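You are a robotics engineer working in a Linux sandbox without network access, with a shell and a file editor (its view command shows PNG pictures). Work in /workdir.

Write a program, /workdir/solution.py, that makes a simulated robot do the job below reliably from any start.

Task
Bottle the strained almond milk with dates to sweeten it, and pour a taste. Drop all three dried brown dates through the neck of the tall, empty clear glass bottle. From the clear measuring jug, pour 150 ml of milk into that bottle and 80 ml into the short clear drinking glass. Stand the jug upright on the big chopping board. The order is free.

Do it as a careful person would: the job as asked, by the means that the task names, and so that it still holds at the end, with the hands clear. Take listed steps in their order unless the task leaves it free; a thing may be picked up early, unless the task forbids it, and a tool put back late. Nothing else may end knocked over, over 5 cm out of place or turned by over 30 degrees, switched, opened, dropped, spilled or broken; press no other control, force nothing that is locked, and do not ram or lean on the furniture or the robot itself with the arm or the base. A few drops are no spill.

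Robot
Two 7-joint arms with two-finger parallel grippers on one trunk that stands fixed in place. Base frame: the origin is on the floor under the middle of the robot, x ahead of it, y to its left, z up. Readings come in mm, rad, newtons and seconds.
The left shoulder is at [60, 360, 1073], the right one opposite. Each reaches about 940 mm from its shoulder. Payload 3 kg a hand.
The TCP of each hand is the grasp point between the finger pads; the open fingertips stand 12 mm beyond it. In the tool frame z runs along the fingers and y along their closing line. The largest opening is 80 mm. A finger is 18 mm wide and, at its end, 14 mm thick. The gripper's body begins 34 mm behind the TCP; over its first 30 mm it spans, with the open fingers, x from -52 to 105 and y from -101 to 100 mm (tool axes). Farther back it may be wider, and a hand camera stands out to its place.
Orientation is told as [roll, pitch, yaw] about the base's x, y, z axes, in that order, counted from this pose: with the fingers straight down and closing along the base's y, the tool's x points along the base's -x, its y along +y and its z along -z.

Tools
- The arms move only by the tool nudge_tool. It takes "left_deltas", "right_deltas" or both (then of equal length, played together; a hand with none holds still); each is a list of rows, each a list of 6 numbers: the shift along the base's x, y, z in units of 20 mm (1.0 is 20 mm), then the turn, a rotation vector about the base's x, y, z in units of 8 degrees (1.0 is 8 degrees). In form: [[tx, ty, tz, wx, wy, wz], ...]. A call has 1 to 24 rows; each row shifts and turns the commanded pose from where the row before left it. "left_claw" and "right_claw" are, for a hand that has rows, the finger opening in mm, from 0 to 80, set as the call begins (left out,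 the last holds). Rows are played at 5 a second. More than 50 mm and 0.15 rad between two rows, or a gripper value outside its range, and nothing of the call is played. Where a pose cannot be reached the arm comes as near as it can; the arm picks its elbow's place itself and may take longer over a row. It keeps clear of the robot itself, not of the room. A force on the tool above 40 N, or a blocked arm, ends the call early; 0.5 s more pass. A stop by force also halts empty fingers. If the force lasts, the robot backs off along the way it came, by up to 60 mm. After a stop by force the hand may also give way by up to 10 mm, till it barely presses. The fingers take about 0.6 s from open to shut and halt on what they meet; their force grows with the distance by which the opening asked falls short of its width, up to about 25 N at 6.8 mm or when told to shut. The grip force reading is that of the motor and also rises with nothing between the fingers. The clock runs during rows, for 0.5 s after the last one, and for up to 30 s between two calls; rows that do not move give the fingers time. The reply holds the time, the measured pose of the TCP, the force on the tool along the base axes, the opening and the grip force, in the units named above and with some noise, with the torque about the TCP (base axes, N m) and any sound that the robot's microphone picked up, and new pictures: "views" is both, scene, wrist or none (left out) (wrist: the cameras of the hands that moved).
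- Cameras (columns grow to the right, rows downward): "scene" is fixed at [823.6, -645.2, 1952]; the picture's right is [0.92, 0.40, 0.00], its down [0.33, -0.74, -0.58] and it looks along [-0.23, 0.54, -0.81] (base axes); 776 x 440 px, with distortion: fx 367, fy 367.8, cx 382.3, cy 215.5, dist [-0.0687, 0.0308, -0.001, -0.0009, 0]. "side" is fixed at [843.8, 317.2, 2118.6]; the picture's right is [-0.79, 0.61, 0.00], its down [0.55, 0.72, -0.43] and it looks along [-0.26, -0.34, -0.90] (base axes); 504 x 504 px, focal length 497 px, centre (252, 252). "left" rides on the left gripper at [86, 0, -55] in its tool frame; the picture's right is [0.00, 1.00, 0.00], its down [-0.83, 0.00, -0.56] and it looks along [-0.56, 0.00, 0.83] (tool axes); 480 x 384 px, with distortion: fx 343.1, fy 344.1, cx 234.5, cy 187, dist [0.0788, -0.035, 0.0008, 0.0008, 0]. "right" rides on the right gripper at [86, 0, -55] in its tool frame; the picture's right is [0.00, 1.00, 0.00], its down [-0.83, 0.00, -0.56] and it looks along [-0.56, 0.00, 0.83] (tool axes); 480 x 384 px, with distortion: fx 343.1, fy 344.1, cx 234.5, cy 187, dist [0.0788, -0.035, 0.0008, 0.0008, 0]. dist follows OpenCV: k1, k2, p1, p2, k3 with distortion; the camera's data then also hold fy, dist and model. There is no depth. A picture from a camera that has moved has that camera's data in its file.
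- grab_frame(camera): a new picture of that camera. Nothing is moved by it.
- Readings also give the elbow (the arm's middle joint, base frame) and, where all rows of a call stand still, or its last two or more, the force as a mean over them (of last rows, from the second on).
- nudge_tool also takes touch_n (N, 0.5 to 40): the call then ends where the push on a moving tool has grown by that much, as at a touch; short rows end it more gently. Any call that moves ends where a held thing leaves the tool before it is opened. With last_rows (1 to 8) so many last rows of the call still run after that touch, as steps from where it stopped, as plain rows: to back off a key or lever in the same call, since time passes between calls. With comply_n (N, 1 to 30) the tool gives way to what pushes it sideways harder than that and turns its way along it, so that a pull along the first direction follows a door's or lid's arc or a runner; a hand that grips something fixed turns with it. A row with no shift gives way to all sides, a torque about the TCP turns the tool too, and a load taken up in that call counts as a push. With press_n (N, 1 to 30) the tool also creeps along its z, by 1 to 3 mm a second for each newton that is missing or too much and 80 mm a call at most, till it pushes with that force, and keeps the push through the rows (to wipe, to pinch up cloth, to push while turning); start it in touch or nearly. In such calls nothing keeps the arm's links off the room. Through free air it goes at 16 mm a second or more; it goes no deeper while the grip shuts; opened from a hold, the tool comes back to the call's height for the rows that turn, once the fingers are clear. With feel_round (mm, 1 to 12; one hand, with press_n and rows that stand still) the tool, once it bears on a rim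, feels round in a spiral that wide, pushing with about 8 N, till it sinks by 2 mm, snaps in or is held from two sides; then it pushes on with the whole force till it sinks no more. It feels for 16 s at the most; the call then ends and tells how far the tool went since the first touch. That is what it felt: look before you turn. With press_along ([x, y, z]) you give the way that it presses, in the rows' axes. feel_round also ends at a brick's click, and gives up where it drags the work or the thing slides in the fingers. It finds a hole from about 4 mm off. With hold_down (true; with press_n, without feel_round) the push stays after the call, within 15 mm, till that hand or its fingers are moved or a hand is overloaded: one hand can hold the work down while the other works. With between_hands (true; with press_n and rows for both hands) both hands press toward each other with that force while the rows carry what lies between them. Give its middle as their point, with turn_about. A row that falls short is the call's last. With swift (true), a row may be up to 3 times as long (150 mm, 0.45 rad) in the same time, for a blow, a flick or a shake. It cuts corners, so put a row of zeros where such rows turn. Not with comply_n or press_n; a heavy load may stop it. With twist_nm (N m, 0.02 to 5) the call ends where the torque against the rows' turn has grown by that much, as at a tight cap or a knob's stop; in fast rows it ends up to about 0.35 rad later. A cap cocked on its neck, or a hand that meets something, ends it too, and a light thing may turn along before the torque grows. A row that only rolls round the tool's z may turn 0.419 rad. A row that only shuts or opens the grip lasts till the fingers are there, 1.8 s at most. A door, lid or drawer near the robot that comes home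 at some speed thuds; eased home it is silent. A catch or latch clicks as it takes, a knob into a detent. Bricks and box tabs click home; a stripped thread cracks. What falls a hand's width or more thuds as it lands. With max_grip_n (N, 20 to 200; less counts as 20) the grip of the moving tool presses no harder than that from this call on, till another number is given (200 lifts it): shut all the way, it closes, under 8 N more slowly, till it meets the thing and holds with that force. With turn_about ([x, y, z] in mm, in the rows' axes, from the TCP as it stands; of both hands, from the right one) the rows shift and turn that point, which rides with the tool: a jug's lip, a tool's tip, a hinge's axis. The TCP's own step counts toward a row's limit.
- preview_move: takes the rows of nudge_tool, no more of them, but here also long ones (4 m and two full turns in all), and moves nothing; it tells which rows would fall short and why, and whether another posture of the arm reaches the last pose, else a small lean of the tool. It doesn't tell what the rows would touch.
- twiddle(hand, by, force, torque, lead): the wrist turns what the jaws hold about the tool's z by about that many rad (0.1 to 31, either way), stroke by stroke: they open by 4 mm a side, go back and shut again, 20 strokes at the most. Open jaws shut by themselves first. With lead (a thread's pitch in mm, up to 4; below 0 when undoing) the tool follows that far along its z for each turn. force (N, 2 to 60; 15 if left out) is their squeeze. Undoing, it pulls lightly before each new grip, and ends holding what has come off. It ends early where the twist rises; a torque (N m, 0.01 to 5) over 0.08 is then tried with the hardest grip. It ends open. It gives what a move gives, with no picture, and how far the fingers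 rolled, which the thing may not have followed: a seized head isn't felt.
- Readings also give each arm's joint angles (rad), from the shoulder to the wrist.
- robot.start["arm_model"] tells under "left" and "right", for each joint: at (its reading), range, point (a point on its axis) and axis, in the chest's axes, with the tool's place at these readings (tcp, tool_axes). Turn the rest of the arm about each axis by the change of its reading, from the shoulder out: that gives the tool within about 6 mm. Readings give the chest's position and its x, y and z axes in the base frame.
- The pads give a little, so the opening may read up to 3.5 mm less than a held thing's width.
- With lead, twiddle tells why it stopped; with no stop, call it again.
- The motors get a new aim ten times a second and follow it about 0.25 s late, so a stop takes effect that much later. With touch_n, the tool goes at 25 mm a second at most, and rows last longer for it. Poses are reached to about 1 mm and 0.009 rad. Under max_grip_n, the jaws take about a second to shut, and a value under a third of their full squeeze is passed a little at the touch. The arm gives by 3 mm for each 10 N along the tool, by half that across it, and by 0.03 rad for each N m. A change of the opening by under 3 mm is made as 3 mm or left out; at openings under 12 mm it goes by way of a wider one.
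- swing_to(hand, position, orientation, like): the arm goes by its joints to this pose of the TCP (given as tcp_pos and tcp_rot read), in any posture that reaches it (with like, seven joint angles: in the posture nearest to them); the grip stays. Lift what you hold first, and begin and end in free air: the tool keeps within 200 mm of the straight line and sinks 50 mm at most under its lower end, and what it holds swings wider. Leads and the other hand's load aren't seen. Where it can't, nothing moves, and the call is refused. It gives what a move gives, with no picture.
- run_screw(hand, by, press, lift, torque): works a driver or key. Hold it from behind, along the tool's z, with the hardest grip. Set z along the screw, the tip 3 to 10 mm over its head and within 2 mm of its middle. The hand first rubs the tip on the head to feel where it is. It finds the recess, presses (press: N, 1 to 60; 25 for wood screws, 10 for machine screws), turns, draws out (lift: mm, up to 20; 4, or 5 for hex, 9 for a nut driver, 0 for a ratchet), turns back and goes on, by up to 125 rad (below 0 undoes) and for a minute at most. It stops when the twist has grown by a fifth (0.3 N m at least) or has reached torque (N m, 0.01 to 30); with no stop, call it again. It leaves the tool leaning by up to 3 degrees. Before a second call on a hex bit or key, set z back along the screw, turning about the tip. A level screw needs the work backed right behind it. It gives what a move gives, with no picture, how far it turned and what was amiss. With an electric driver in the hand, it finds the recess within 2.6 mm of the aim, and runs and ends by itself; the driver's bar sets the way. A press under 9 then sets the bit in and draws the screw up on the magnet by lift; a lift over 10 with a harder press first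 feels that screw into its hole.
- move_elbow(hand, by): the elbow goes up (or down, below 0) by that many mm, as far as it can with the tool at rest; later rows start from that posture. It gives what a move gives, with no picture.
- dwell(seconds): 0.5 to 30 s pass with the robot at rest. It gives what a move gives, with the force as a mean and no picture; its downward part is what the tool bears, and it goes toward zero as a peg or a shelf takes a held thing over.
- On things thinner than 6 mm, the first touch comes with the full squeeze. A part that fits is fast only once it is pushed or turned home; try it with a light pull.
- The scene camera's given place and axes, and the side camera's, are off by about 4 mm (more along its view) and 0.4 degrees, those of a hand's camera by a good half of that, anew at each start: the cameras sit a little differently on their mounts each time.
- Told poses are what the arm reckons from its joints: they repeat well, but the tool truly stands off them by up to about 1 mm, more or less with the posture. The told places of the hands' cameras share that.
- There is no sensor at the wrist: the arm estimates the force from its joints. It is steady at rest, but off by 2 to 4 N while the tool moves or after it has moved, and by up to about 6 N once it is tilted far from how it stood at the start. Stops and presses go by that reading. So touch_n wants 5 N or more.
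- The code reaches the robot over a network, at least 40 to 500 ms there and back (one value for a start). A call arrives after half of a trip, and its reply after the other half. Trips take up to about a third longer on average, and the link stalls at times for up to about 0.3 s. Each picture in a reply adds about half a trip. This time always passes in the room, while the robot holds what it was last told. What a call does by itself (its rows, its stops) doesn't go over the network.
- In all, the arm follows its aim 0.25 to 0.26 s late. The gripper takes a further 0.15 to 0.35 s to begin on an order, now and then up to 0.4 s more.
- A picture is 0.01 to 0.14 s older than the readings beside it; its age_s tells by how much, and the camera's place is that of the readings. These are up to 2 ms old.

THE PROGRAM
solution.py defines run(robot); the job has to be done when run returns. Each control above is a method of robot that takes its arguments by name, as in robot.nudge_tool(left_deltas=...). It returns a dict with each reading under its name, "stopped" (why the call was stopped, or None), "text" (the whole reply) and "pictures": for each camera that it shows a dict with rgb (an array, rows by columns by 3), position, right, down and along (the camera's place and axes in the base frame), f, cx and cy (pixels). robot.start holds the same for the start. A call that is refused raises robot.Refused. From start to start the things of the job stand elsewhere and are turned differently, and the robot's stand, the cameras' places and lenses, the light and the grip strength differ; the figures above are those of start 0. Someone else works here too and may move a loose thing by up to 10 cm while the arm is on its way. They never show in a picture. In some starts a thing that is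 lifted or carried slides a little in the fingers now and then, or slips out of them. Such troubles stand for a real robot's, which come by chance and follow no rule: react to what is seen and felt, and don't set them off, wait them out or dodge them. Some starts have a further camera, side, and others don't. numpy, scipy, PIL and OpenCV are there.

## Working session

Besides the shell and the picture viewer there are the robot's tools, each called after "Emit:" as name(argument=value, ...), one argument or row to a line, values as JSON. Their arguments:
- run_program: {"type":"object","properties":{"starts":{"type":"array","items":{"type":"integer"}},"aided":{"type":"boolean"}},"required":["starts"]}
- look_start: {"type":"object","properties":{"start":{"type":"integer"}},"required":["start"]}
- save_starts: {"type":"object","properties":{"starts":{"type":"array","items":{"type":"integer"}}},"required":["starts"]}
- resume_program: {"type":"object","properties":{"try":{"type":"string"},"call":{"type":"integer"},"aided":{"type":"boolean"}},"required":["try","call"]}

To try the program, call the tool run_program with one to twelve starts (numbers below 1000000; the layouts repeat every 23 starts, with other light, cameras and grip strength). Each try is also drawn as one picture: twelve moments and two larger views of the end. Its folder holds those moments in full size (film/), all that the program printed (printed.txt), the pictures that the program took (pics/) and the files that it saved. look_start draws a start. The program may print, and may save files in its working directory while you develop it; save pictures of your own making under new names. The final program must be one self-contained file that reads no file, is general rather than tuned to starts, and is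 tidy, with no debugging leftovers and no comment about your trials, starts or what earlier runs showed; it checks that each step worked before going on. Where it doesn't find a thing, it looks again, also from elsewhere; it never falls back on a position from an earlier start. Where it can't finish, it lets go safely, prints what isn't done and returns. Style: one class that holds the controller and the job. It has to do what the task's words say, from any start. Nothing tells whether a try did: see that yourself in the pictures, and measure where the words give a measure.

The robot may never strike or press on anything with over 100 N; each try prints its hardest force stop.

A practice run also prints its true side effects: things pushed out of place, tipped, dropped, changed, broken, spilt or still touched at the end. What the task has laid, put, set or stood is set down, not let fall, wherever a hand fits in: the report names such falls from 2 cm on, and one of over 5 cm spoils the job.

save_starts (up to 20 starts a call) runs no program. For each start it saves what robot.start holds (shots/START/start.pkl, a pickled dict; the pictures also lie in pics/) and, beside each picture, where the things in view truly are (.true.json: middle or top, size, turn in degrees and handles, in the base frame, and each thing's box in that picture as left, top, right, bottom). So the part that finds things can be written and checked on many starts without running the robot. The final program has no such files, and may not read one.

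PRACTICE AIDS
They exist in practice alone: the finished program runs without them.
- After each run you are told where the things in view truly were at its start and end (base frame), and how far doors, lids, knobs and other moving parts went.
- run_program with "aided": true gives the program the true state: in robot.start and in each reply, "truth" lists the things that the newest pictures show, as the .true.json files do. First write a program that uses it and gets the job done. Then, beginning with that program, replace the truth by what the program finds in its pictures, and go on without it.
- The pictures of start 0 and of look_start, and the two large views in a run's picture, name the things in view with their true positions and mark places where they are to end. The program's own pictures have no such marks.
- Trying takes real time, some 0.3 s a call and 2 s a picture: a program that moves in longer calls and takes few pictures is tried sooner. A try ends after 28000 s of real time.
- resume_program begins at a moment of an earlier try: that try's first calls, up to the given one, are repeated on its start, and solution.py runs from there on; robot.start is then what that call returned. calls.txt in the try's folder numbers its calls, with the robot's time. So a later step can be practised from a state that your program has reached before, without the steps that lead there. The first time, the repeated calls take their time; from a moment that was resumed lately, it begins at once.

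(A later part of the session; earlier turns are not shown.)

View /workdir/dev/m_left0.png

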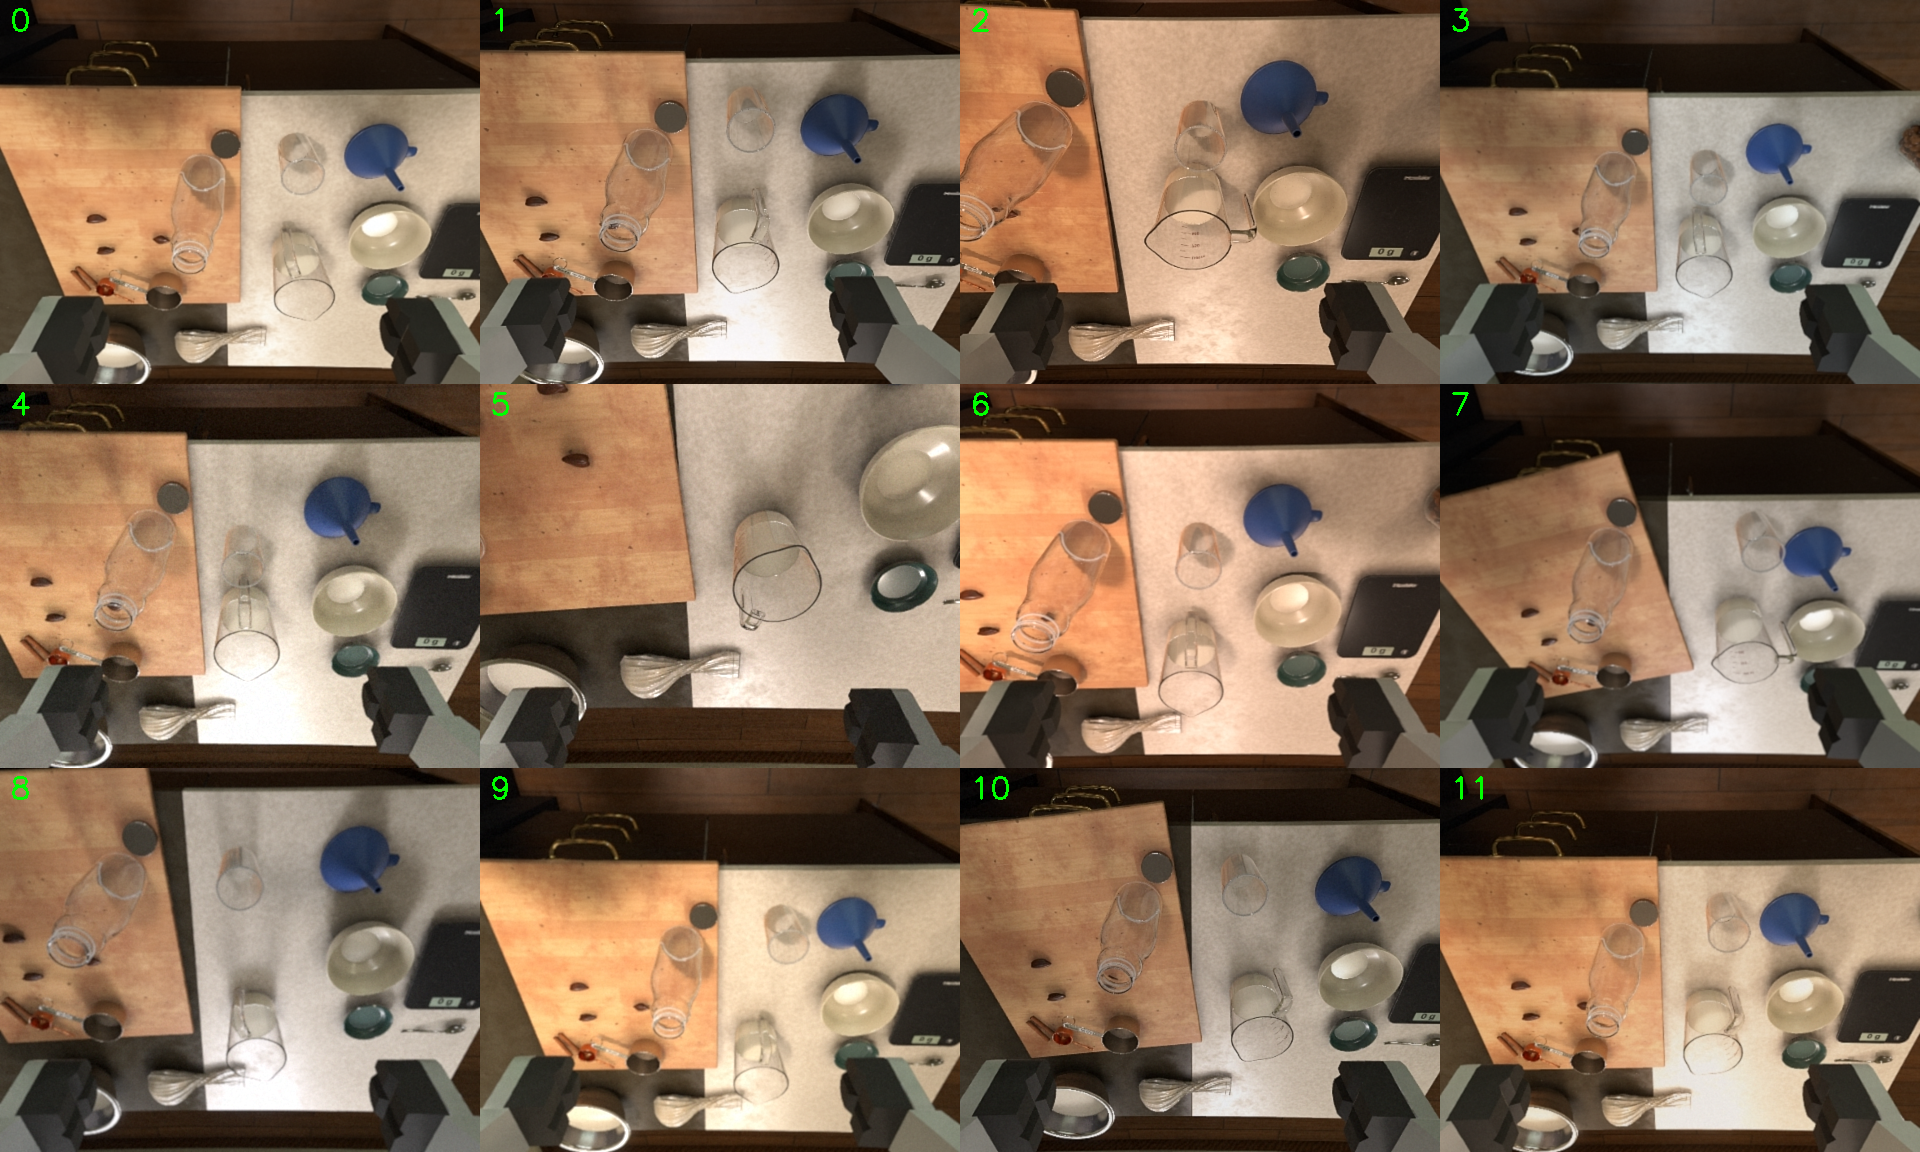

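View /workdir/dev/m_left1.png

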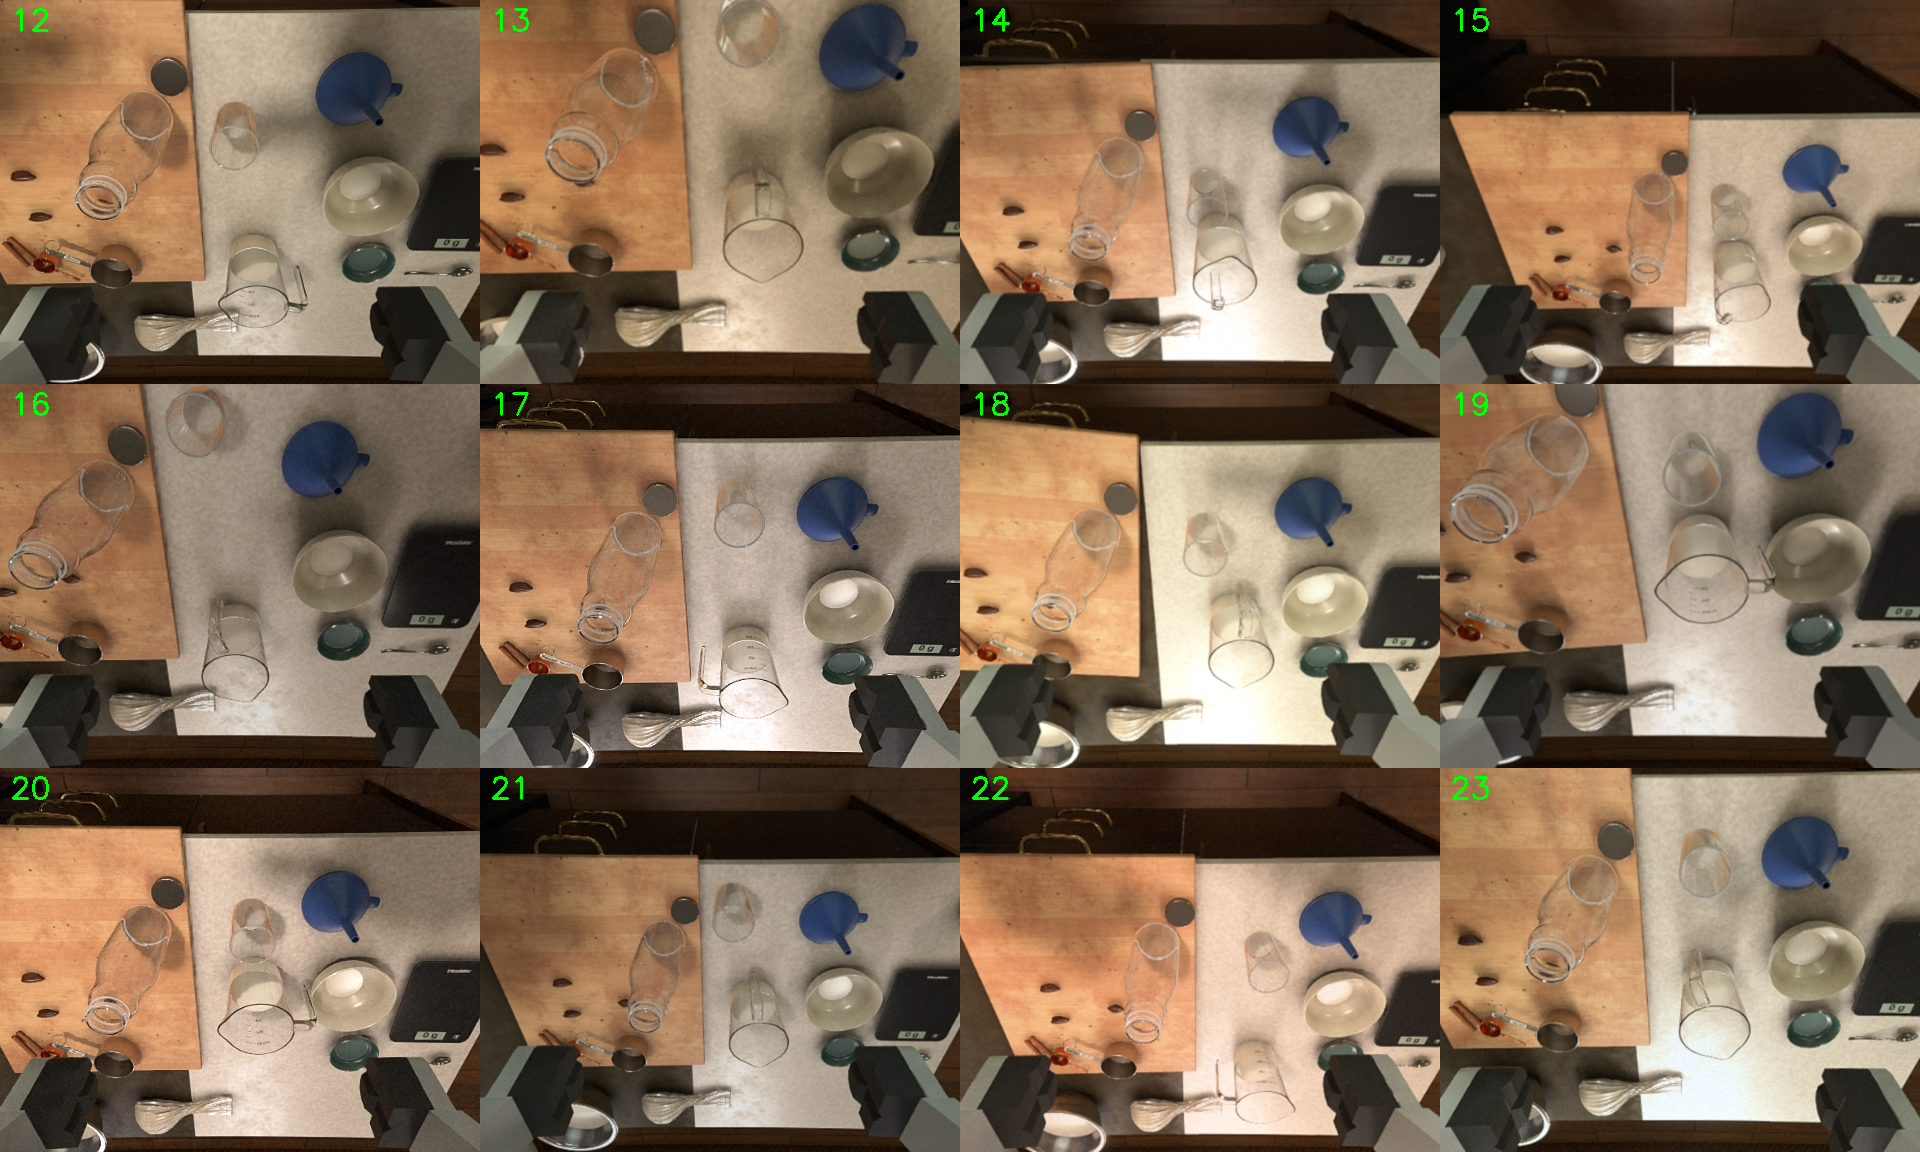

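```bash
cd /workdir; cat > dev/lib.py <<'E'
import numpy as np, cv2, pickle
from scipy.spatial.transform import Rotation as Rot
R0=np.diag([-1.,1,-1])
def rot_of(rpy): return Rot.from_euler('xyz',rpy).as_matrix()@R0
def rpy_of(R): return Rot.from_matrix(R@R0).as_euler('xyz')
def unit(v):
    v=np.asarray(v,float); return v/np.linalg.norm(v)
def rotv(v): return Rot.from_rotvec(v).as_matrix()
def tool(az,el,roll=0.):
    """az: heading (deg), el: pitch below horizontal (90 = straight down); camera on top/behind at roll 0"""
    return Rot.from_euler('ZYZ',[az,el-90,-roll],degrees=True).as_matrix()@R0
CAMP=np.array([86.,0,-55]); CAMR=np.array([[0,1,0],[-0.8265,0,-0.563],[-0.563,0,0.8265]]).T
def look_pose(target,az,el,dist):
    """tool pose such that the camera looks at target along heading az, pitch el"""
    R=tool(az,el+34.26)
    along=R@CAMR[:,2]
    return np.asarray(target)-along*dist-R@CAMP,R
class Arm:
    def __init__(s,start,hand):
        m=start['arm_model'][hand]; s.q0=np.array(m['at']); s.rng=np.array(m['range'])
        c=np.array(start['chest position']); s.pt=np.array(m['point'])+c; s.ax=np.array(m['axis']); s.ax/=np.linalg.norm(s.ax,axis=1)[:,None]
        s.p0=np.array(m['tcp'])+c; s.R0=np.array(m['tool_axes']).T
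    def fk(s,q):
        R=np.eye(3); t=np.zeros(3); pts=[];axs=[]
        for i in range(7):
            p=R@s.pt[i]+t; a=R@s.ax[i]; pts.append(p);axs.append(a)
            th=q[i]-s.q0[i]; K=np.array([[0,-a[2],a[1]],[a[2],0,-a[0]],[-a[1],a[0],0]])
            Q=np.eye(3)+np.sin(th)*K+(1-np.cos(th))*K@K
            R=Q@R; t=Q@(t-p)+p
        return R@s.p0+t,R@s.R0,np.array(pts),np.array(axs)
    def ik(s,p,R,q,it=60,m=0.08):
        q=np.array(q,float)
        for k in range(it):
            pp,RR,pts,axs=s.fk(q)
            e=np.r_[(p-pp)/300,Rot.from_matrix(R@RR.T).as_rotvec()]
            if np.linalg.norm(e)<2e-3: return q,True
            J=np.vstack([np.cross(axs,pp-pts).T/300,axs.T])
            dq=J.T@np.linalg.solve(J@J.T+0.003*np.eye(6),e)
            dq*=min(1,0.4/np.abs(dq).max())
            q=np.clip(q+dq,s.rng[:,0]+m,s.rng[:,1]-m)
        return q,False
class Bot:
    def __init__(s,robot):
        s.r=robot; s.last=robot.start; s.n=0; s.shots=[]
        s.cmd={h:s.pose(h) for h in('left','right')}
    def pose(s,h): return np.array(s.last[h+'_tcp_pos']),rot_of(s.last[h+'_tcp_rot'])
    def q(s,h): return np.array(s.last[h+'_joint angles'])
    def move(s,h,p,R=None,v=40,w=0.12,**kw):
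        p0,Ra=s.pose(h)
        if R is None: R=Ra
        d=np.asarray(p)-p0; r=Rot.from_matrix(R@Ra.T).as_rotvec()
        n=max(1,int(np.ceil(max(np.linalg.norm(d)/v,np.linalg.norm(r)/w))))
        row=list(d/n/20)+list(np.degrees(r)/n/8)
        while n>0:
            k=min(n,24); n-=k
            s.last=s.r.nudge_tool(**{h+'_deltas':[row]*k},**kw)
            if s.last['stopped']: print('STOP',s.last['stopped']); break
        pp,RR=s.pose(h)
        e=np.linalg.norm(pp-p),np.linalg.norm(Rot.from_matrix(R@RR.T).as_rotvec())
        if e[0]>4 or e[1]>0.03: print('short',h,np.round(e,3),s.q(h))
        return s.last
    def swing(s,h,p,R,like=None):
        kw={} if like is None else {'like':[float(x) for x in like]}
        s.last=s.r.swing_to(hand=h,position=[float(x) for x in p],orientation=[float(x) for x in rpy_of(R)],**kw)
        return s.last
    def grip(s,h,w,n=4,**kw):
        s.last=s.r.nudge_tool(**{h+'_deltas':[[0]*6]*n,h+'_claw':w},**kw); return s.last
    def shot(s,cam,tag=''):
        r=s.r.grab_frame(camera=cam)
        s.shots.append((tag,cam,r)); return r
    def save(s,name='shots.pkl'):
        pickle.dump([(t,c,dict(r)) for t,c,r in s.shots],open(name,'wb'))
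def truth(r,name): return [t for t in r['truth'] if t['name']==name]
E
cat dev/lib.py > solution.py; cat >> solution.py <<'E'
def run(robot):
    import os
    print(os.getcwd(), os.listdir('.'), os.path.exists('/workdir/dev/lib.py'))
    print(robot.start['truth'])
    b=Bot(robot)
    J=np.array([721,190,972.])
    b.move('right',[400,-400,1400])
    for az,el,d in [(0,80,350),(0,55,330),(-40,45,330),(0,30,380)]:
        p,R=look_pose(J,az,el,d); print(p)
        b.move('left',p,R); r=b.shot('left')
    print(r['text']); print(r.keys())
    for T,az,el,d in [([586,187,960],-20,60,330),([586,187,960],-40,40,330),([592,-55,1156],-60,70,220),([592,-55,1060],-70,30,380)]:
        p,R=look_pose(T,az,el,d); print(p)
        b.move('left',p,R); r=b.shot('left')
    b.save()
E
```

```text
(no output)
```

Emit:
run_program(
  starts=[2],
  aided=true,
)

```text
start 2: the program ran to its end; ended at 20 s after 17 calls; force stops 0; side effects: none; picture: runs/003_start2/film.png
truly, at the start (base frame, mm): dried date middle [696.0, -285.0, 928.0], turned 88.0 degrees; glass bottle middle [592.0, -55.0, 1038.0], turned 88.0 degrees; dried date middle [787.0, -288.0, 927.0], turned 89.0 degrees; dried date middle [759.0, -160.0, 928.0], turned 89.0 degrees; measuring jug middle [721.0, 190.0, 972.0], turned 90.0 degrees; drinking glass middle [586.0, 187.0, 955.0], turned 110.0 degrees; big chopping board middle [706.0, -204.0, 910.0], turned 89.0 degrees
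truly, at the end (base frame, mm): dried date middle [696.0, -285.0, 928.0], turned 88.0 degrees; glass bottle middle [592.0, -55.0, 1038.0], turned 88.0 degrees; dried date middle [787.0, -288.0, 927.0], turned 89.0 degrees; dried date middle [759.0, -160.0, 928.0], turned 89.0 degrees; measuring jug middle [721.0, 190.0, 972.0], turned 90.0 degrees; drinking glass middle [586.0, 187.0, 955.0], turned 110.0 degrees; big chopping board middle [706.0, -204.0, 910.0], turned 89.0 degrees; funnel middle [555.0, 318.0, 962.0], turned 90.0 degrees; bottle lid middle [530.0, -7.0, 926.0], turned 88.0 degrees; cream bowl middle [730.0, 355.0, 932.0], turned 90.0 degrees
/workdir/runs/003_start2 ['.link', 'solution.py', 'printed.txt', 'pics'] True
[{'name': 'dried date', 'centre': [696.0, -285.0, 928.0], 'size': [40.0, 20.0, 17.0], 'yaw': 88.0, 'tilt': 10, 'foot_top_z': [916.0, 940.0]}, {'name': 'glass bottle', 'centre': [592.0, -55.0, 1038.0], 'size': [88.0, 88.0, 236.0], 'yaw': 88.0, 'tilt': 0, 'foot_top_z': [920.0, 1156.0]}, {'name': 'dried date', 'centre': [787.0, -288.0, 927.0], 'size': [40.0, 20.0, 17.0], 'yaw': 89.0, 'tilt': 15, 'foot_top_z': [913.0, 941.0]}, {'name': 'dried date', 'centre': [759.0, -160.0, 928.0], 'size': [40.0, 20.0, 17.0], 'yaw': 89.0, 'tilt': 11, 'foot_top_z': [915.0, 940.0]}, {'name': 'measuring jug', 'centre': [721.0, 190.0, 972.0], 'size': [173.0, 120.0, 145.0], 'yaw': 90.0, 'tilt': 0, 'foot_top_z': [900.0, 1045.0], 'handles': [[721.0, 270.0, 980.0]]}, {'name': 'drinking glass', 'centre': [586.0, 187.0, 955.0], 'size': [72.0, 70.0, 109.0], 'yaw': 110.0, 'tilt': 0, 'foot_top_z': [900.0, 1009.0]}, {'name': 'big chopping board', 'centre': [706.0, -204.0, 910.0], 'size': [440.0, 560.0, 20.0], 'yaw': 89.0, 'tilt': 0, 'foot_top_z': [900.0, 920.0]}]
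[ 716.0152256  190.        1231.2142553]
short left [80.154  0.118] [ 0.208  0.728  0.155  0.415 -0.005  2.295  0.335]
[ 618.40612927  190.         1188.43804382]
[ 614.81144695  279.1027757  1167.33462491]
[ 493.24396304  190.         1149.80072026]
taken
dict_keys(['stopped', 'text', 'taken', 'truth', 'pictures'])
[ 507.68634436  215.50383959 1184.55607672]
[ 467.17397654  286.70687246 1142.50984866]
[ 589.27381072  -50.27810165 1288.24787359]
short left [43.546  0.072] [ 0.527  0.691  0.372  0.501 -0.335  2.154 -0.321]
[ 514.10284759  159.02066727 1237.80072026]
```

```bash
cd /workdir; ls -R runs/003_start2 | head -60; cat runs/003_start2/calls.txt | cut -c1-200 | head -20; cat > dev/view.py <<'E'
import sys,glob,cv2,numpy as np
# view.py out cols scale files...
out,cols,sc=sys.argv[1],int(sys.argv[2]),float(sys.argv[3]); fs=sys.argv[4:]
ims=[]
for f in fs:
    im=cv2.imread(f); im=cv2.resize(im,None,fx=sc,fy=sc,interpolation=cv2.INTER_CUBIC if sc>1 else cv2.INTER_AREA)
    cv2.putText(im,'/'.join(f.split('/')[-3:]).replace('/pics','').replace('.png',''),(4,14),0,0.45,(0,255,0),1); ims.append(im)
h=max(i.shape[0] for i in ims); w=max(i.shape[1] for i in ims)
ims=[cv2.copyMakeBorder(i,0,h-i.shape[0],0,w-i.shape[1],0) for i in ims]
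while len(ims)%cols: ims.append(np.zeros_like(ims[0]))
cv2.imwrite(out,np.vstack([np.hstack(ims[i:i+cols]) for i in range(0,len(ims),cols)]))
E
python3 dev/view.py dev/v.png 3 1.3 $(ls runs/003_start2/pics/*left.png | tail -8)
```

```text
runs/003_start2:
calls.txt
film
film.png
pics
printed.txt
shots.pkl
solution.py

runs/003_start2/film:
00_0s.png
01_0s.png
02_6s.png
03_6s.png
04_6s.png
05_13s.png
06_13s.png
07_18s.png
08_18s.png
09_18s.png
10_20s.png
11_20s.png

runs/003_start2/pics:
000_left.json
000_left.png
000_right.json
000_right.png
000_scene.json
000_scene.png
000_side.json
000_side.png
003_left.json
003_left.png
006_left.json
006_left.png
008_left.json
008_left.png
010_left.json
010_left.png
013_left.json
013_left.png
015_left.json
015_left.png
017_left.json
017_left.png
020_left.json
020_left.png
1 1.4 s nudge_tool
2 3.9 s nudge_tool
3 4.1 s grab_frame
4 6.1 s nudge_tool
5 6.2 s grab_frame
6 8.3 s nudge_tool
7 8.5 s grab_frame
8 10.7 s nudge_tool
9 10.9 s grab_frame
10 12.8 s nudge_tool
11 12.9 s grab_frame
12 14.7 s nudge_tool
13 14.8 s grab_frame
14 17.7 s nudge_tool
15 17.8 s grab_frame
16 20.2 s nudge_tool
17 20.3 s grab_frame
```

View /workdir/dev/v.png

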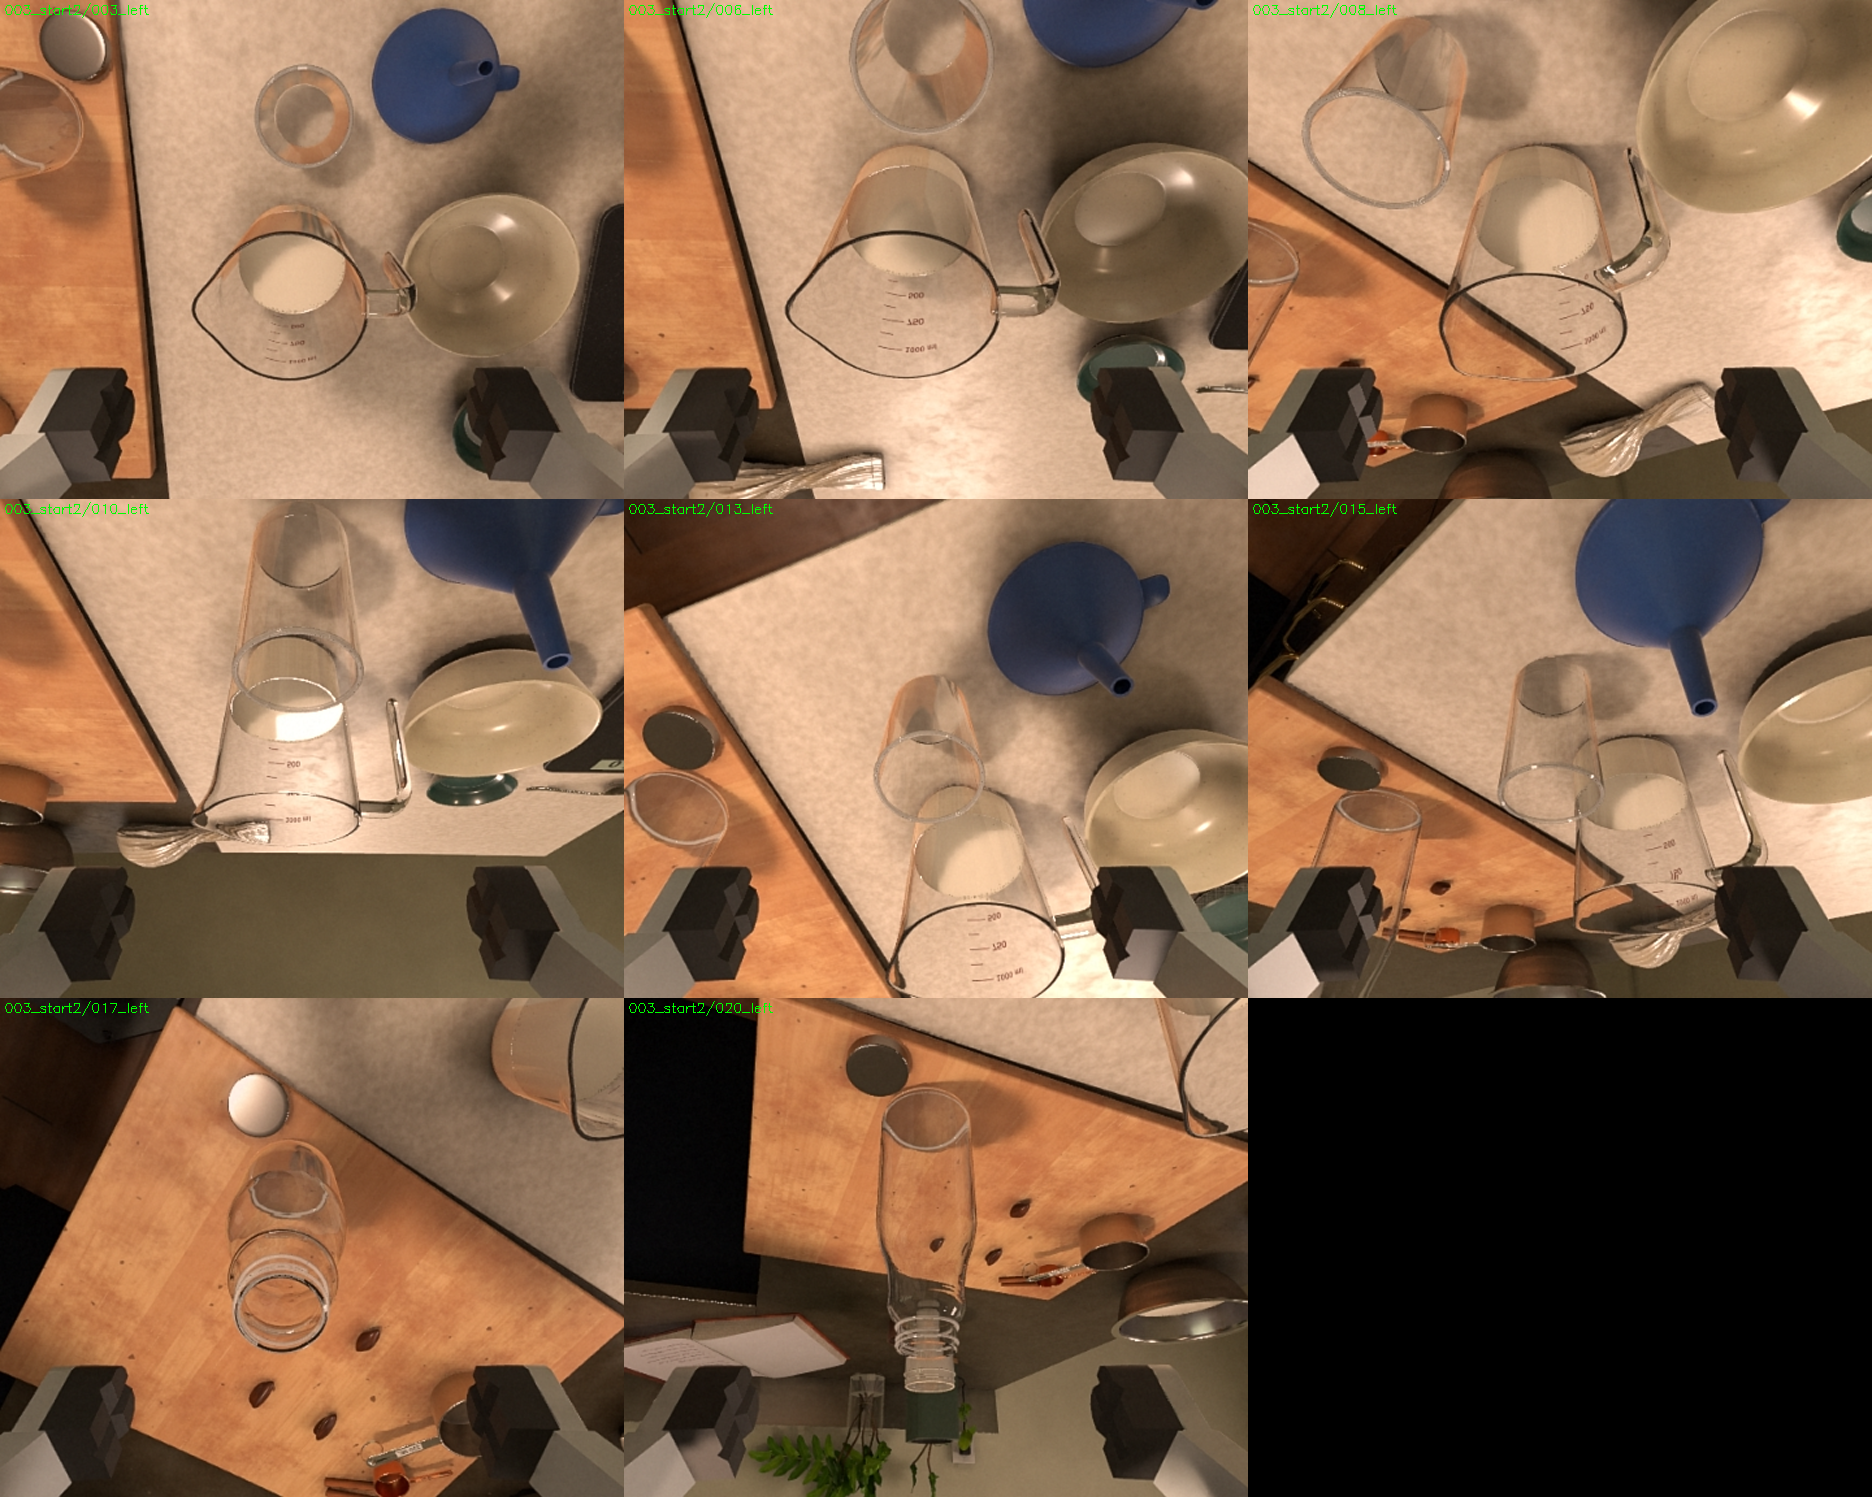

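```bash
cd /workdir; cat > dev/cam.py <<'E'
import numpy as np, cv2, json, pickle
class Cam:
    def __init__(s,d):
        s.p=np.array(d['position'],float); s.R=np.array([d['right'],d['down'],d['along']],float)
        s.f=np.array([d['f'],d.get('fy',d['f'])]); s.c=np.array([d['cx'],d['cy']]); s.d=np.array(d.get('dist',[0]*5),float); s.rgb=d.get('rgb')
    def proj(s,P):
        Q=(np.asarray(P,float)-s.p)@s.R.T; x=Q[...,0]/Q[...,2]; y=Q[...,1]/Q[...,2]; k1,k2,p1,p2,k3=s.d
        r=x*x+y*y; g=1+r*(k1+r*(k2+r*k3))
        return np.stack([x*g+2*p1*x*y+p2*(r+2*x*x),y*g+p1*(r+2*y*y)+2*p2*x*y],-1)*s.f+s.c
    def ray(s,uv):
        uv=np.asarray(uv,float); K=np.array([[s.f[0],0,s.c[0]],[0,s.f[1],s.c[1]],[0,0,1]])
        n=cv2.undistortPoints(uv.reshape(-1,1,2),K,s.d).reshape(uv.shape)
        return np.concatenate([n,np.ones(n.shape[:-1]+(1,))],-1)@s.R
    def plane(s,uv,z):
        d=s.ray(uv); return s.p+d*((z-s.p[2])/d[...,2:3])
    def warp(s,o,ex,ey,nx,ny,img=None):
        P=np.asarray(o,float)+np.arange(nx)[None,:,None]*np.asarray(ex,float)+np.arange(ny)[:,None,None]*np.asarray(ey,float)
        uv=s.proj(P).astype(np.float32)
        return cv2.remap(s.rgb if img is None else img,uv[...,0],uv[...,1],cv2.INTER_CUBIC)
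def load(path):
    d=json.load(open(path.replace('.png','.json'))); d['rgb']=cv2.imread(path)[:,:,::-1].copy(); return Cam(d)
def grid(im,sc,x0,y0,sx=1,sy=1,step=10):
    im=im.copy(); h,w=im.shape[:2]; ov=im.copy()
    for i in range(0,int(w/sc)+1):
        v=x0+sx*i
        if v%step==0:
            cv2.line(ov,(int(i*sc),0),(int(i*sc),h),(0,120,255),1)
            if v%(2*step)==0: cv2.putText(im,str(int(v)),(int(i*sc)+1,10),0,0.35,(0,0,255),1);cv2.putText(ov,str(int(v)),(int(i*sc)+1,10),0,0.35,(0,0,255),1)
    for i in range(0,int(h/sc)+1):
        v=y0+sy*i
        if v%step==0:
            cv2.line(ov,(0,int(i*sc)),(w,int(i*sc)),(0,120,255),1)
            if v%(2*step)==0: cv2.putText(im,str(int(v)),(1,int(i*sc)-1),0,0.35,(0,0,255),1);cv2.putText(ov,str(int(v)),(1,int(i*sc)-1),0,0.35,(0,0,255),1)
    return cv2.addWeighted(im,0.75,ov,0.25,0)
E
cat > dev/t1.py <<'E'
from cam import *
d='/workdir/runs/003_start2/pics/'
ims=[]
sc=4
for n in ['003','006']:
    c=load(d+n+'_left.png')
    im=c.warp([721-70,190-100,1044],[0,1/sc,0],[1/sc,0,0],200*sc,140*sc)
    ims.append(grid(im,sc,-100,-70))
im2=[]
for n in ['010','006']:
    c=load(d+n+'_left.png')
    im=c.warp([721,190-100,1060],[0,1/sc,0],[0,0,-1/sc],200*sc,170*sc)
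    im2.append(grid(im,sc,-100,160,1,-1))
cv2.imwrite('/workdir/dev/v.png',np.vstack([np.hstack(ims),np.hstack(im2)])[:,:,::-1])
E
cd dev; python3 t1.py
```

```text
(no output)
```

View /workdir/dev/v.png

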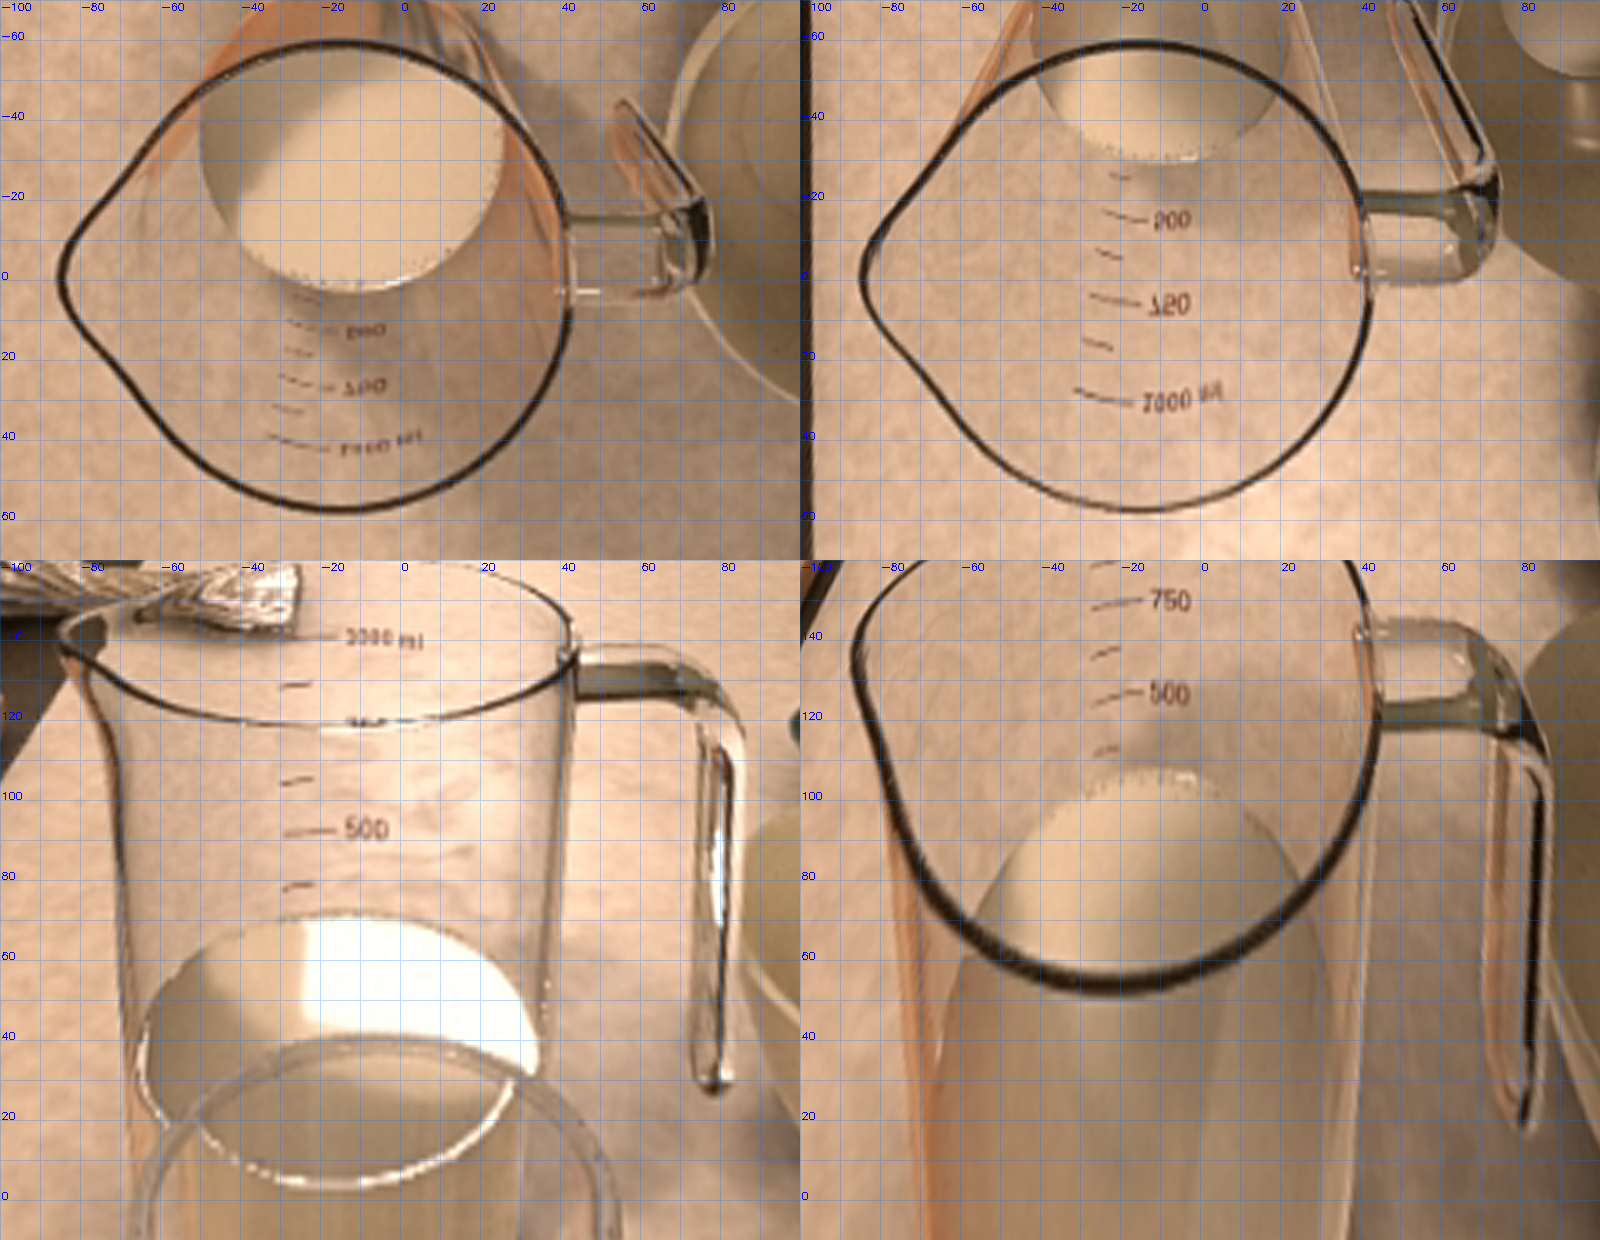

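```bash
cd /workdir; cat dev/lib.py > solution.py; cat >> solution.py <<'E'
def run(robot):
    b=Bot(robot); arm=Arm(robot.start,'left')
    b.move('right',[400,-400,1400])
    def jug():
        r=b.shot('side'); t=truth(r,'measuring jug')[0]; print('   jug',{k:v for k,v in t.items() if k not in('size','name')}); return t
    for el,rad,z in [(45,96,105),(90,78,128),(20,96,90),(70,92,122)]:
        t=jug(); a=np.radians(t['yaw']); u=np.array([np.cos(a),np.sin(a),0]); ax=np.array(t['centre'])-17*u; ax[2]=900
        R=tool(t['yaw']+180,el); p=ax+rad*u+[0,0,z]
        b.move('left',p-R[:,2]*60+[0,0,120],R,left_claw=40)
        b.move('left',p-R[:,2]*60,R)
        b.move('left',p,R,v=15); b.shot('left')
        r=b.grip('left',0,6); print(el,'grip',r['left_width'],r['left_finger_force'],r['left_wrist_force'],r['left_torque'])
        r=b.move('left',p+[0,0,30],R,v=5)
        b.last=r=robot.dwell(seconds=2); print('lift',r['left_tcp_pos'],r['left_tcp_rot'],r['left_width'],r['left_finger_force'],r['left_wrist_force'],r['left_torque'])
        jug(); b.shot('left')
        r=robot.dwell(seconds=10); jug()
        b.move('left',p,R,v=5); b.grip('left',40); b.move('left',p-R[:,2]*60,R);b.move('left',p-R[:,2]*60+[0,0,120],R)
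    print(r['text'])
E
```

```text
(no output)
```

Emit:
run_program(
  starts=[21],
  aided=true,
)

```text
start 21: the program ran to its end; ended at 124 s after 65 calls; force stops 7, the hardest at 60 N; side effects: glass tipped; glass was pushed out of place; picture: runs/004_start21/film.png
truly, at the start (base frame, mm): dried date middle [700.0, -199.0, 928.0], turned 90.0 degrees; glass bottle middle [589.0, 28.0, 1038.0], turned 90.0 degrees; dried date middle [792.0, -198.0, 927.0], turned 91.0 degrees; dried date middle [759.0, -71.0, 928.0], turned 90.0 degrees; measuring jug middle [747.0, 218.0, 972.0], turned -175.0 degrees; drinking glass middle [509.0, 162.0, 955.0], turned 2.0 degrees; big chopping board middle [708.0, -117.0, 910.0], turned 90.0 degrees
truly, at the end (base frame, mm): dried date middle [700.0, -199.0, 928.0], turned 90.0 degrees; glass bottle middle [590.0, 30.0, 1038.0], turned 87.0 degrees; dried date middle [792.0, -198.0, 927.0], turned 91.0 degrees; dried date middle [759.0, -71.0, 928.0], turned 90.0 degrees; measuring jug middle [788.0, 223.0, 972.0], turned -172.0 degrees; drinking glass middle [554.0, 196.0, 933.0], turned -7.0 degrees; big chopping board middle [708.0, -117.0, 910.0], turned 90.0 degrees; funnel middle [555.0, 368.0, 962.0], turned 90.0 degrees; cream bowl middle [730.0, 405.0, 932.0], turned 90.0 degrees; bottle lid middle [526.0, 73.0, 926.0], turned 90.0 degrees; steel measuring cup middle [883.0, -114.0, 943.0], turned -121.0 degrees; date dish middle [925.0, 455.0, 914.0], turned 90.0 degrees
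truly, parts that move: hanging ring turns from -80 (shut) to 80 (open) degrees: -0 at the start, -0 to -0 on the way, -0 at the end
passed its limit at 43 N (the readings are from after the stop); the commanded pose is now the measured one
short left [18.351  0.116] [ 1.669  1.271 -1.433  2.084  2.176  0.274 -0.819]
lift [688.9, 205.2, 1034.5] [-0.129, -1.129, 0.288] 0.0 0.0 [-2.8, -4.9, 5.6] [-0.05, 0.64, 0.38]
   jug {'centre': [784.0, 222.0, 972.0], 'yaw': -171.0, 'tilt': 0, 'foot_top_z': [900.0, 1045.0], 'handles': [[705.0, 210.0, 980.0]]}
   jug {'centre': [784.0, 222.0, 972.0], 'yaw': -171.0, 'tilt': 0, 'foot_top_z': [900.0, 1045.0], 'handles': [[705.0, 210.0, 980.0]]}
STOP stopped in row 6 (left hand): the force on the tool passed its limit at 47 N (the readings are from after the stop); the commanded pose is now the measured one
short left [38.726  0.15 ] [ 1.653  1.236 -1.419  2.079  2.126  0.284 -0.799]
STOP stopped in row 2 (left hand): the force on the tool passed its limit at 60 N (the readings are from after the stop); the commanded pose is now the measured one
short left [27.874  0.137] [ 1.738  1.237 -1.447  2.173  2.142  0.297 -0.885]
short left [0.899 0.034] [ 1.854  1.236 -1.616  2.206  2.131  0.243 -0.894]
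   jug {'centre': [790.0, 223.0, 972.0], 'yaw': -172.0, 'tilt': 0, 'foot_top_z': [900.0, 1045.0], 'handles': [[710.0, 213.0, 980.0]]}
70 grip 21.8 39.2 [-0.9, 0.5, 0.6] [-0.06, -0.11, 0.05]
lift [715.6, 212.5, 1052.3] [-0.004, -0.349, 0.139] 21.8 39.5 [-1.5, -0.2, -4.0] [-0.05, 0.1, -0.03]
   jug {'centre': [774.0, 221.0, 985.0], 'yaw': -172.0, 'tilt': 14, 'foot_top_z': [894.0, 1077.0], 'handles': [[699.0, 210.0, 1012.0]]}
   jug {'centre': [774.0, 221.0, 985.0], 'yaw': -172.0, 'tilt': 14, 'foot_top_z': [894.0, 1077.0], 'handles': [[699.0, 210.0, 1012.0]]}
time_s: 116.5
left_tcp_pos: [715.7, 212.5, 1052.3]
left_tcp_rot: [-0.004, -0.349, 0.139]
left_wrist_force: [-1.5, -0.2, -3.9]
left_mean force: [-1.48, -0.18, -3.83]
left_torque: [-0.02, 0.07, -0.03]
left_width: 21.8
left_finger_force: 38.6
left_joint angles: [1.415, 0.908, -1.471, 1.836, 1.011, 0.988, -0.197]
left_elbow: [179.9, 121.9, 1260.9]
right_tcp_pos: [399.7, -400.3, 1400.1]
right_tcp_rot: [0.0, 0.0, 0.0]
right_wrist_force: [-0.4, -0.5, -0.3]
right_mean force: [-0.41, -0.62, -0.16]
right_torque: [0.26, -0.04, 0.07]
right_width: 80.0
right_finger_force: 0.0
right_joint angles: [0.075, -0.49, -0.117, 1.684, -0.059, 1.943, -0.049]
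right_elbow: [-15.1, -375.1, 1389.9]
chest position: [0.0, 0.0, 1073.0]
chest axes: [[1.0, 0.0, -0.0001], [0.0, 1.0, 0.0], [0.0001, 0.0, 1.0]]
stops so far: 7, the hardest at 60 N
```

```bash
cd /workdir; cut -c1-220 runs/004_start21/printed.txt | head -32
```

```text
   jug {'centre': [747.0, 218.0, 972.0], 'yaw': -175.0, 'tilt': 0, 'foot_top_z': [900.0, 1045.0], 'handles': [[667.0, 210.0, 980.0]]}
STOP stopped in row 4 (left hand): the force on the tool passed its limit at 45 N (the readings are from after the stop); the commanded pose is now the measured one
short left [38.302  0.075] [ 0.047  0.049  0.124  2.311 -1.087  0.173  1.271]
45 grip 0.0 30.2 [-1.6, -1.5, 3.1] [0.15, 0.1, 0.03]
lift [667.9, 212.1, 1037.0] [-0.005, -0.768, 0.082] 0.0 30.4 [-3.4, -0.3, 10.4] [0.2, 0.87, -0.22]
   jug {'centre': [760.0, 218.0, 972.0], 'yaw': -174.0, 'tilt': 0, 'foot_top_z': [900.0, 1045.0], 'handles': [[680.0, 210.0, 980.0]]}
   jug {'centre': [760.0, 218.0, 972.0], 'yaw': -174.0, 'tilt': 0, 'foot_top_z': [900.0, 1045.0], 'handles': [[680.0, 210.0, 980.0]]}
STOP stopped in row 5 (left hand): the force on the tool passed its limit at 40 N (the readings are from after the stop); the commanded pose is now the measured one
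short left [2.1603e+01 2.1000e-02] [ 0.061  0.129  0.105  2.208 -1.292  0.183  1.459]
   jug {'centre': [781.0, 221.0, 972.0], 'yaw': -172.0, 'tilt': 0, 'foot_top_z': [900.0, 1045.0], 'handles': [[702.0, 210.0, 980.0]]}
90 grip 21.8 39.1 [-2.3, -1.4, 2.5] [0.14, -0.26, -0.07]
lift [720.4, 211.9, 1058.0] [0.002, 0.004, 0.139] 21.8 38.1 [-1.7, 0.0, -5.4] [0.0, 0.25, 0.03]
   jug {'centre': [779.0, 221.0, 1002.0], 'yaw': -172.0, 'tilt': 1, 'foot_top_z': [927.0, 1077.0], 'handles': [[700.0, 210.0, 1011.0]]}
   jug {'centre': [779.0, 221.0, 1001.0], 'yaw': -172.0, 'tilt': 2, 'foot_top_z': [926.0, 1077.0], 'handles': [[700.0, 209.0, 1011.0]]}
   jug {'centre': [779.0, 221.0, 972.0], 'yaw': -172.0, 'tilt': 0, 'foot_top_z': [900.0, 1045.0], 'handles': [[700.0, 210.0, 980.0]]}
STOP stopped in row 3 (left hand): the force on the tool passed its limit at 44 N (the readings are from after the stop); the commanded pose is now the measured one
short left [3.0201e+01 1.9000e-02] [ 1.82   1.377 -1.485  2.218  2.327  0.291 -0.932]
STOP stopped in row 3 (left hand): the force on the tool passed its limit at 40 N (the readings are from after the stop); the commanded pose is now the measured one
short left [61.949  0.078] [ 1.768  1.302 -1.459  2.176  2.217  0.278 -0.883]
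20 grip 0.0 30.8 [-1.2, -4.7, 3.9] [0.07, 0.4, 0.47]
STOP stopped in row 9 (left hand): the force on the tool passed its limit at 43 N (the readings are from after the stop); the commanded pose is now the measured one
short left [18.351  0.116] [ 1.669  1.271 -1.433  2.084  2.176  0.274 -0.819]
lift [688.9, 205.2, 1034.5] [-0.129, -1.129, 0.288] 0.0 0.0 [-2.8, -4.9, 5.6] [-0.05, 0.64, 0.38]
   jug {'centre': [784.0, 222.0, 972.0], 'yaw': -171.0, 'tilt': 0, 'foot_top_z': [900.0, 1045.0], 'handles': [[705.0, 210.0, 980.0]]}
   jug {'centre': [784.0, 222.0, 972.0], 'yaw': -171.0, 'tilt': 0, 'foot_top_z': [900.0, 1045.0], 'handles': [[705.0, 210.0, 980.0]]}
STOP stopped in row 6 (left hand): the force on the tool passed its limit at 47 N (the readings are from after the stop); the commanded pose is now the measured one
short left [38.726  0.15 ] [ 1.653  1.236 -1.419  2.079  2.126  0.284 -0.799]
STOP stopped in row 2 (left hand): the force on the tool passed its limit at 60 N (the readings are from after the stop); the commanded pose is now the measured one
short left [27.874  0.137] [ 1.738  1.237 -1.447  2.173  2.142  0.297 -0.885]
short left [0.899 0.034] [ 1.854  1.236 -1.616  2.206  2.131  0.243 -0.894]
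   jug {'centre': [790.0, 223.0, 972.0], 'yaw': -172.0, 'tilt': 0, 'foot_top_z': [900.0, 1045.0], 'handles': [[710.0, 213.0, 980.0]]}
70 grip 21.8 39.2 [-0.9, 0.5, 0.6] [-0.06, -0.11, 0.05]
```

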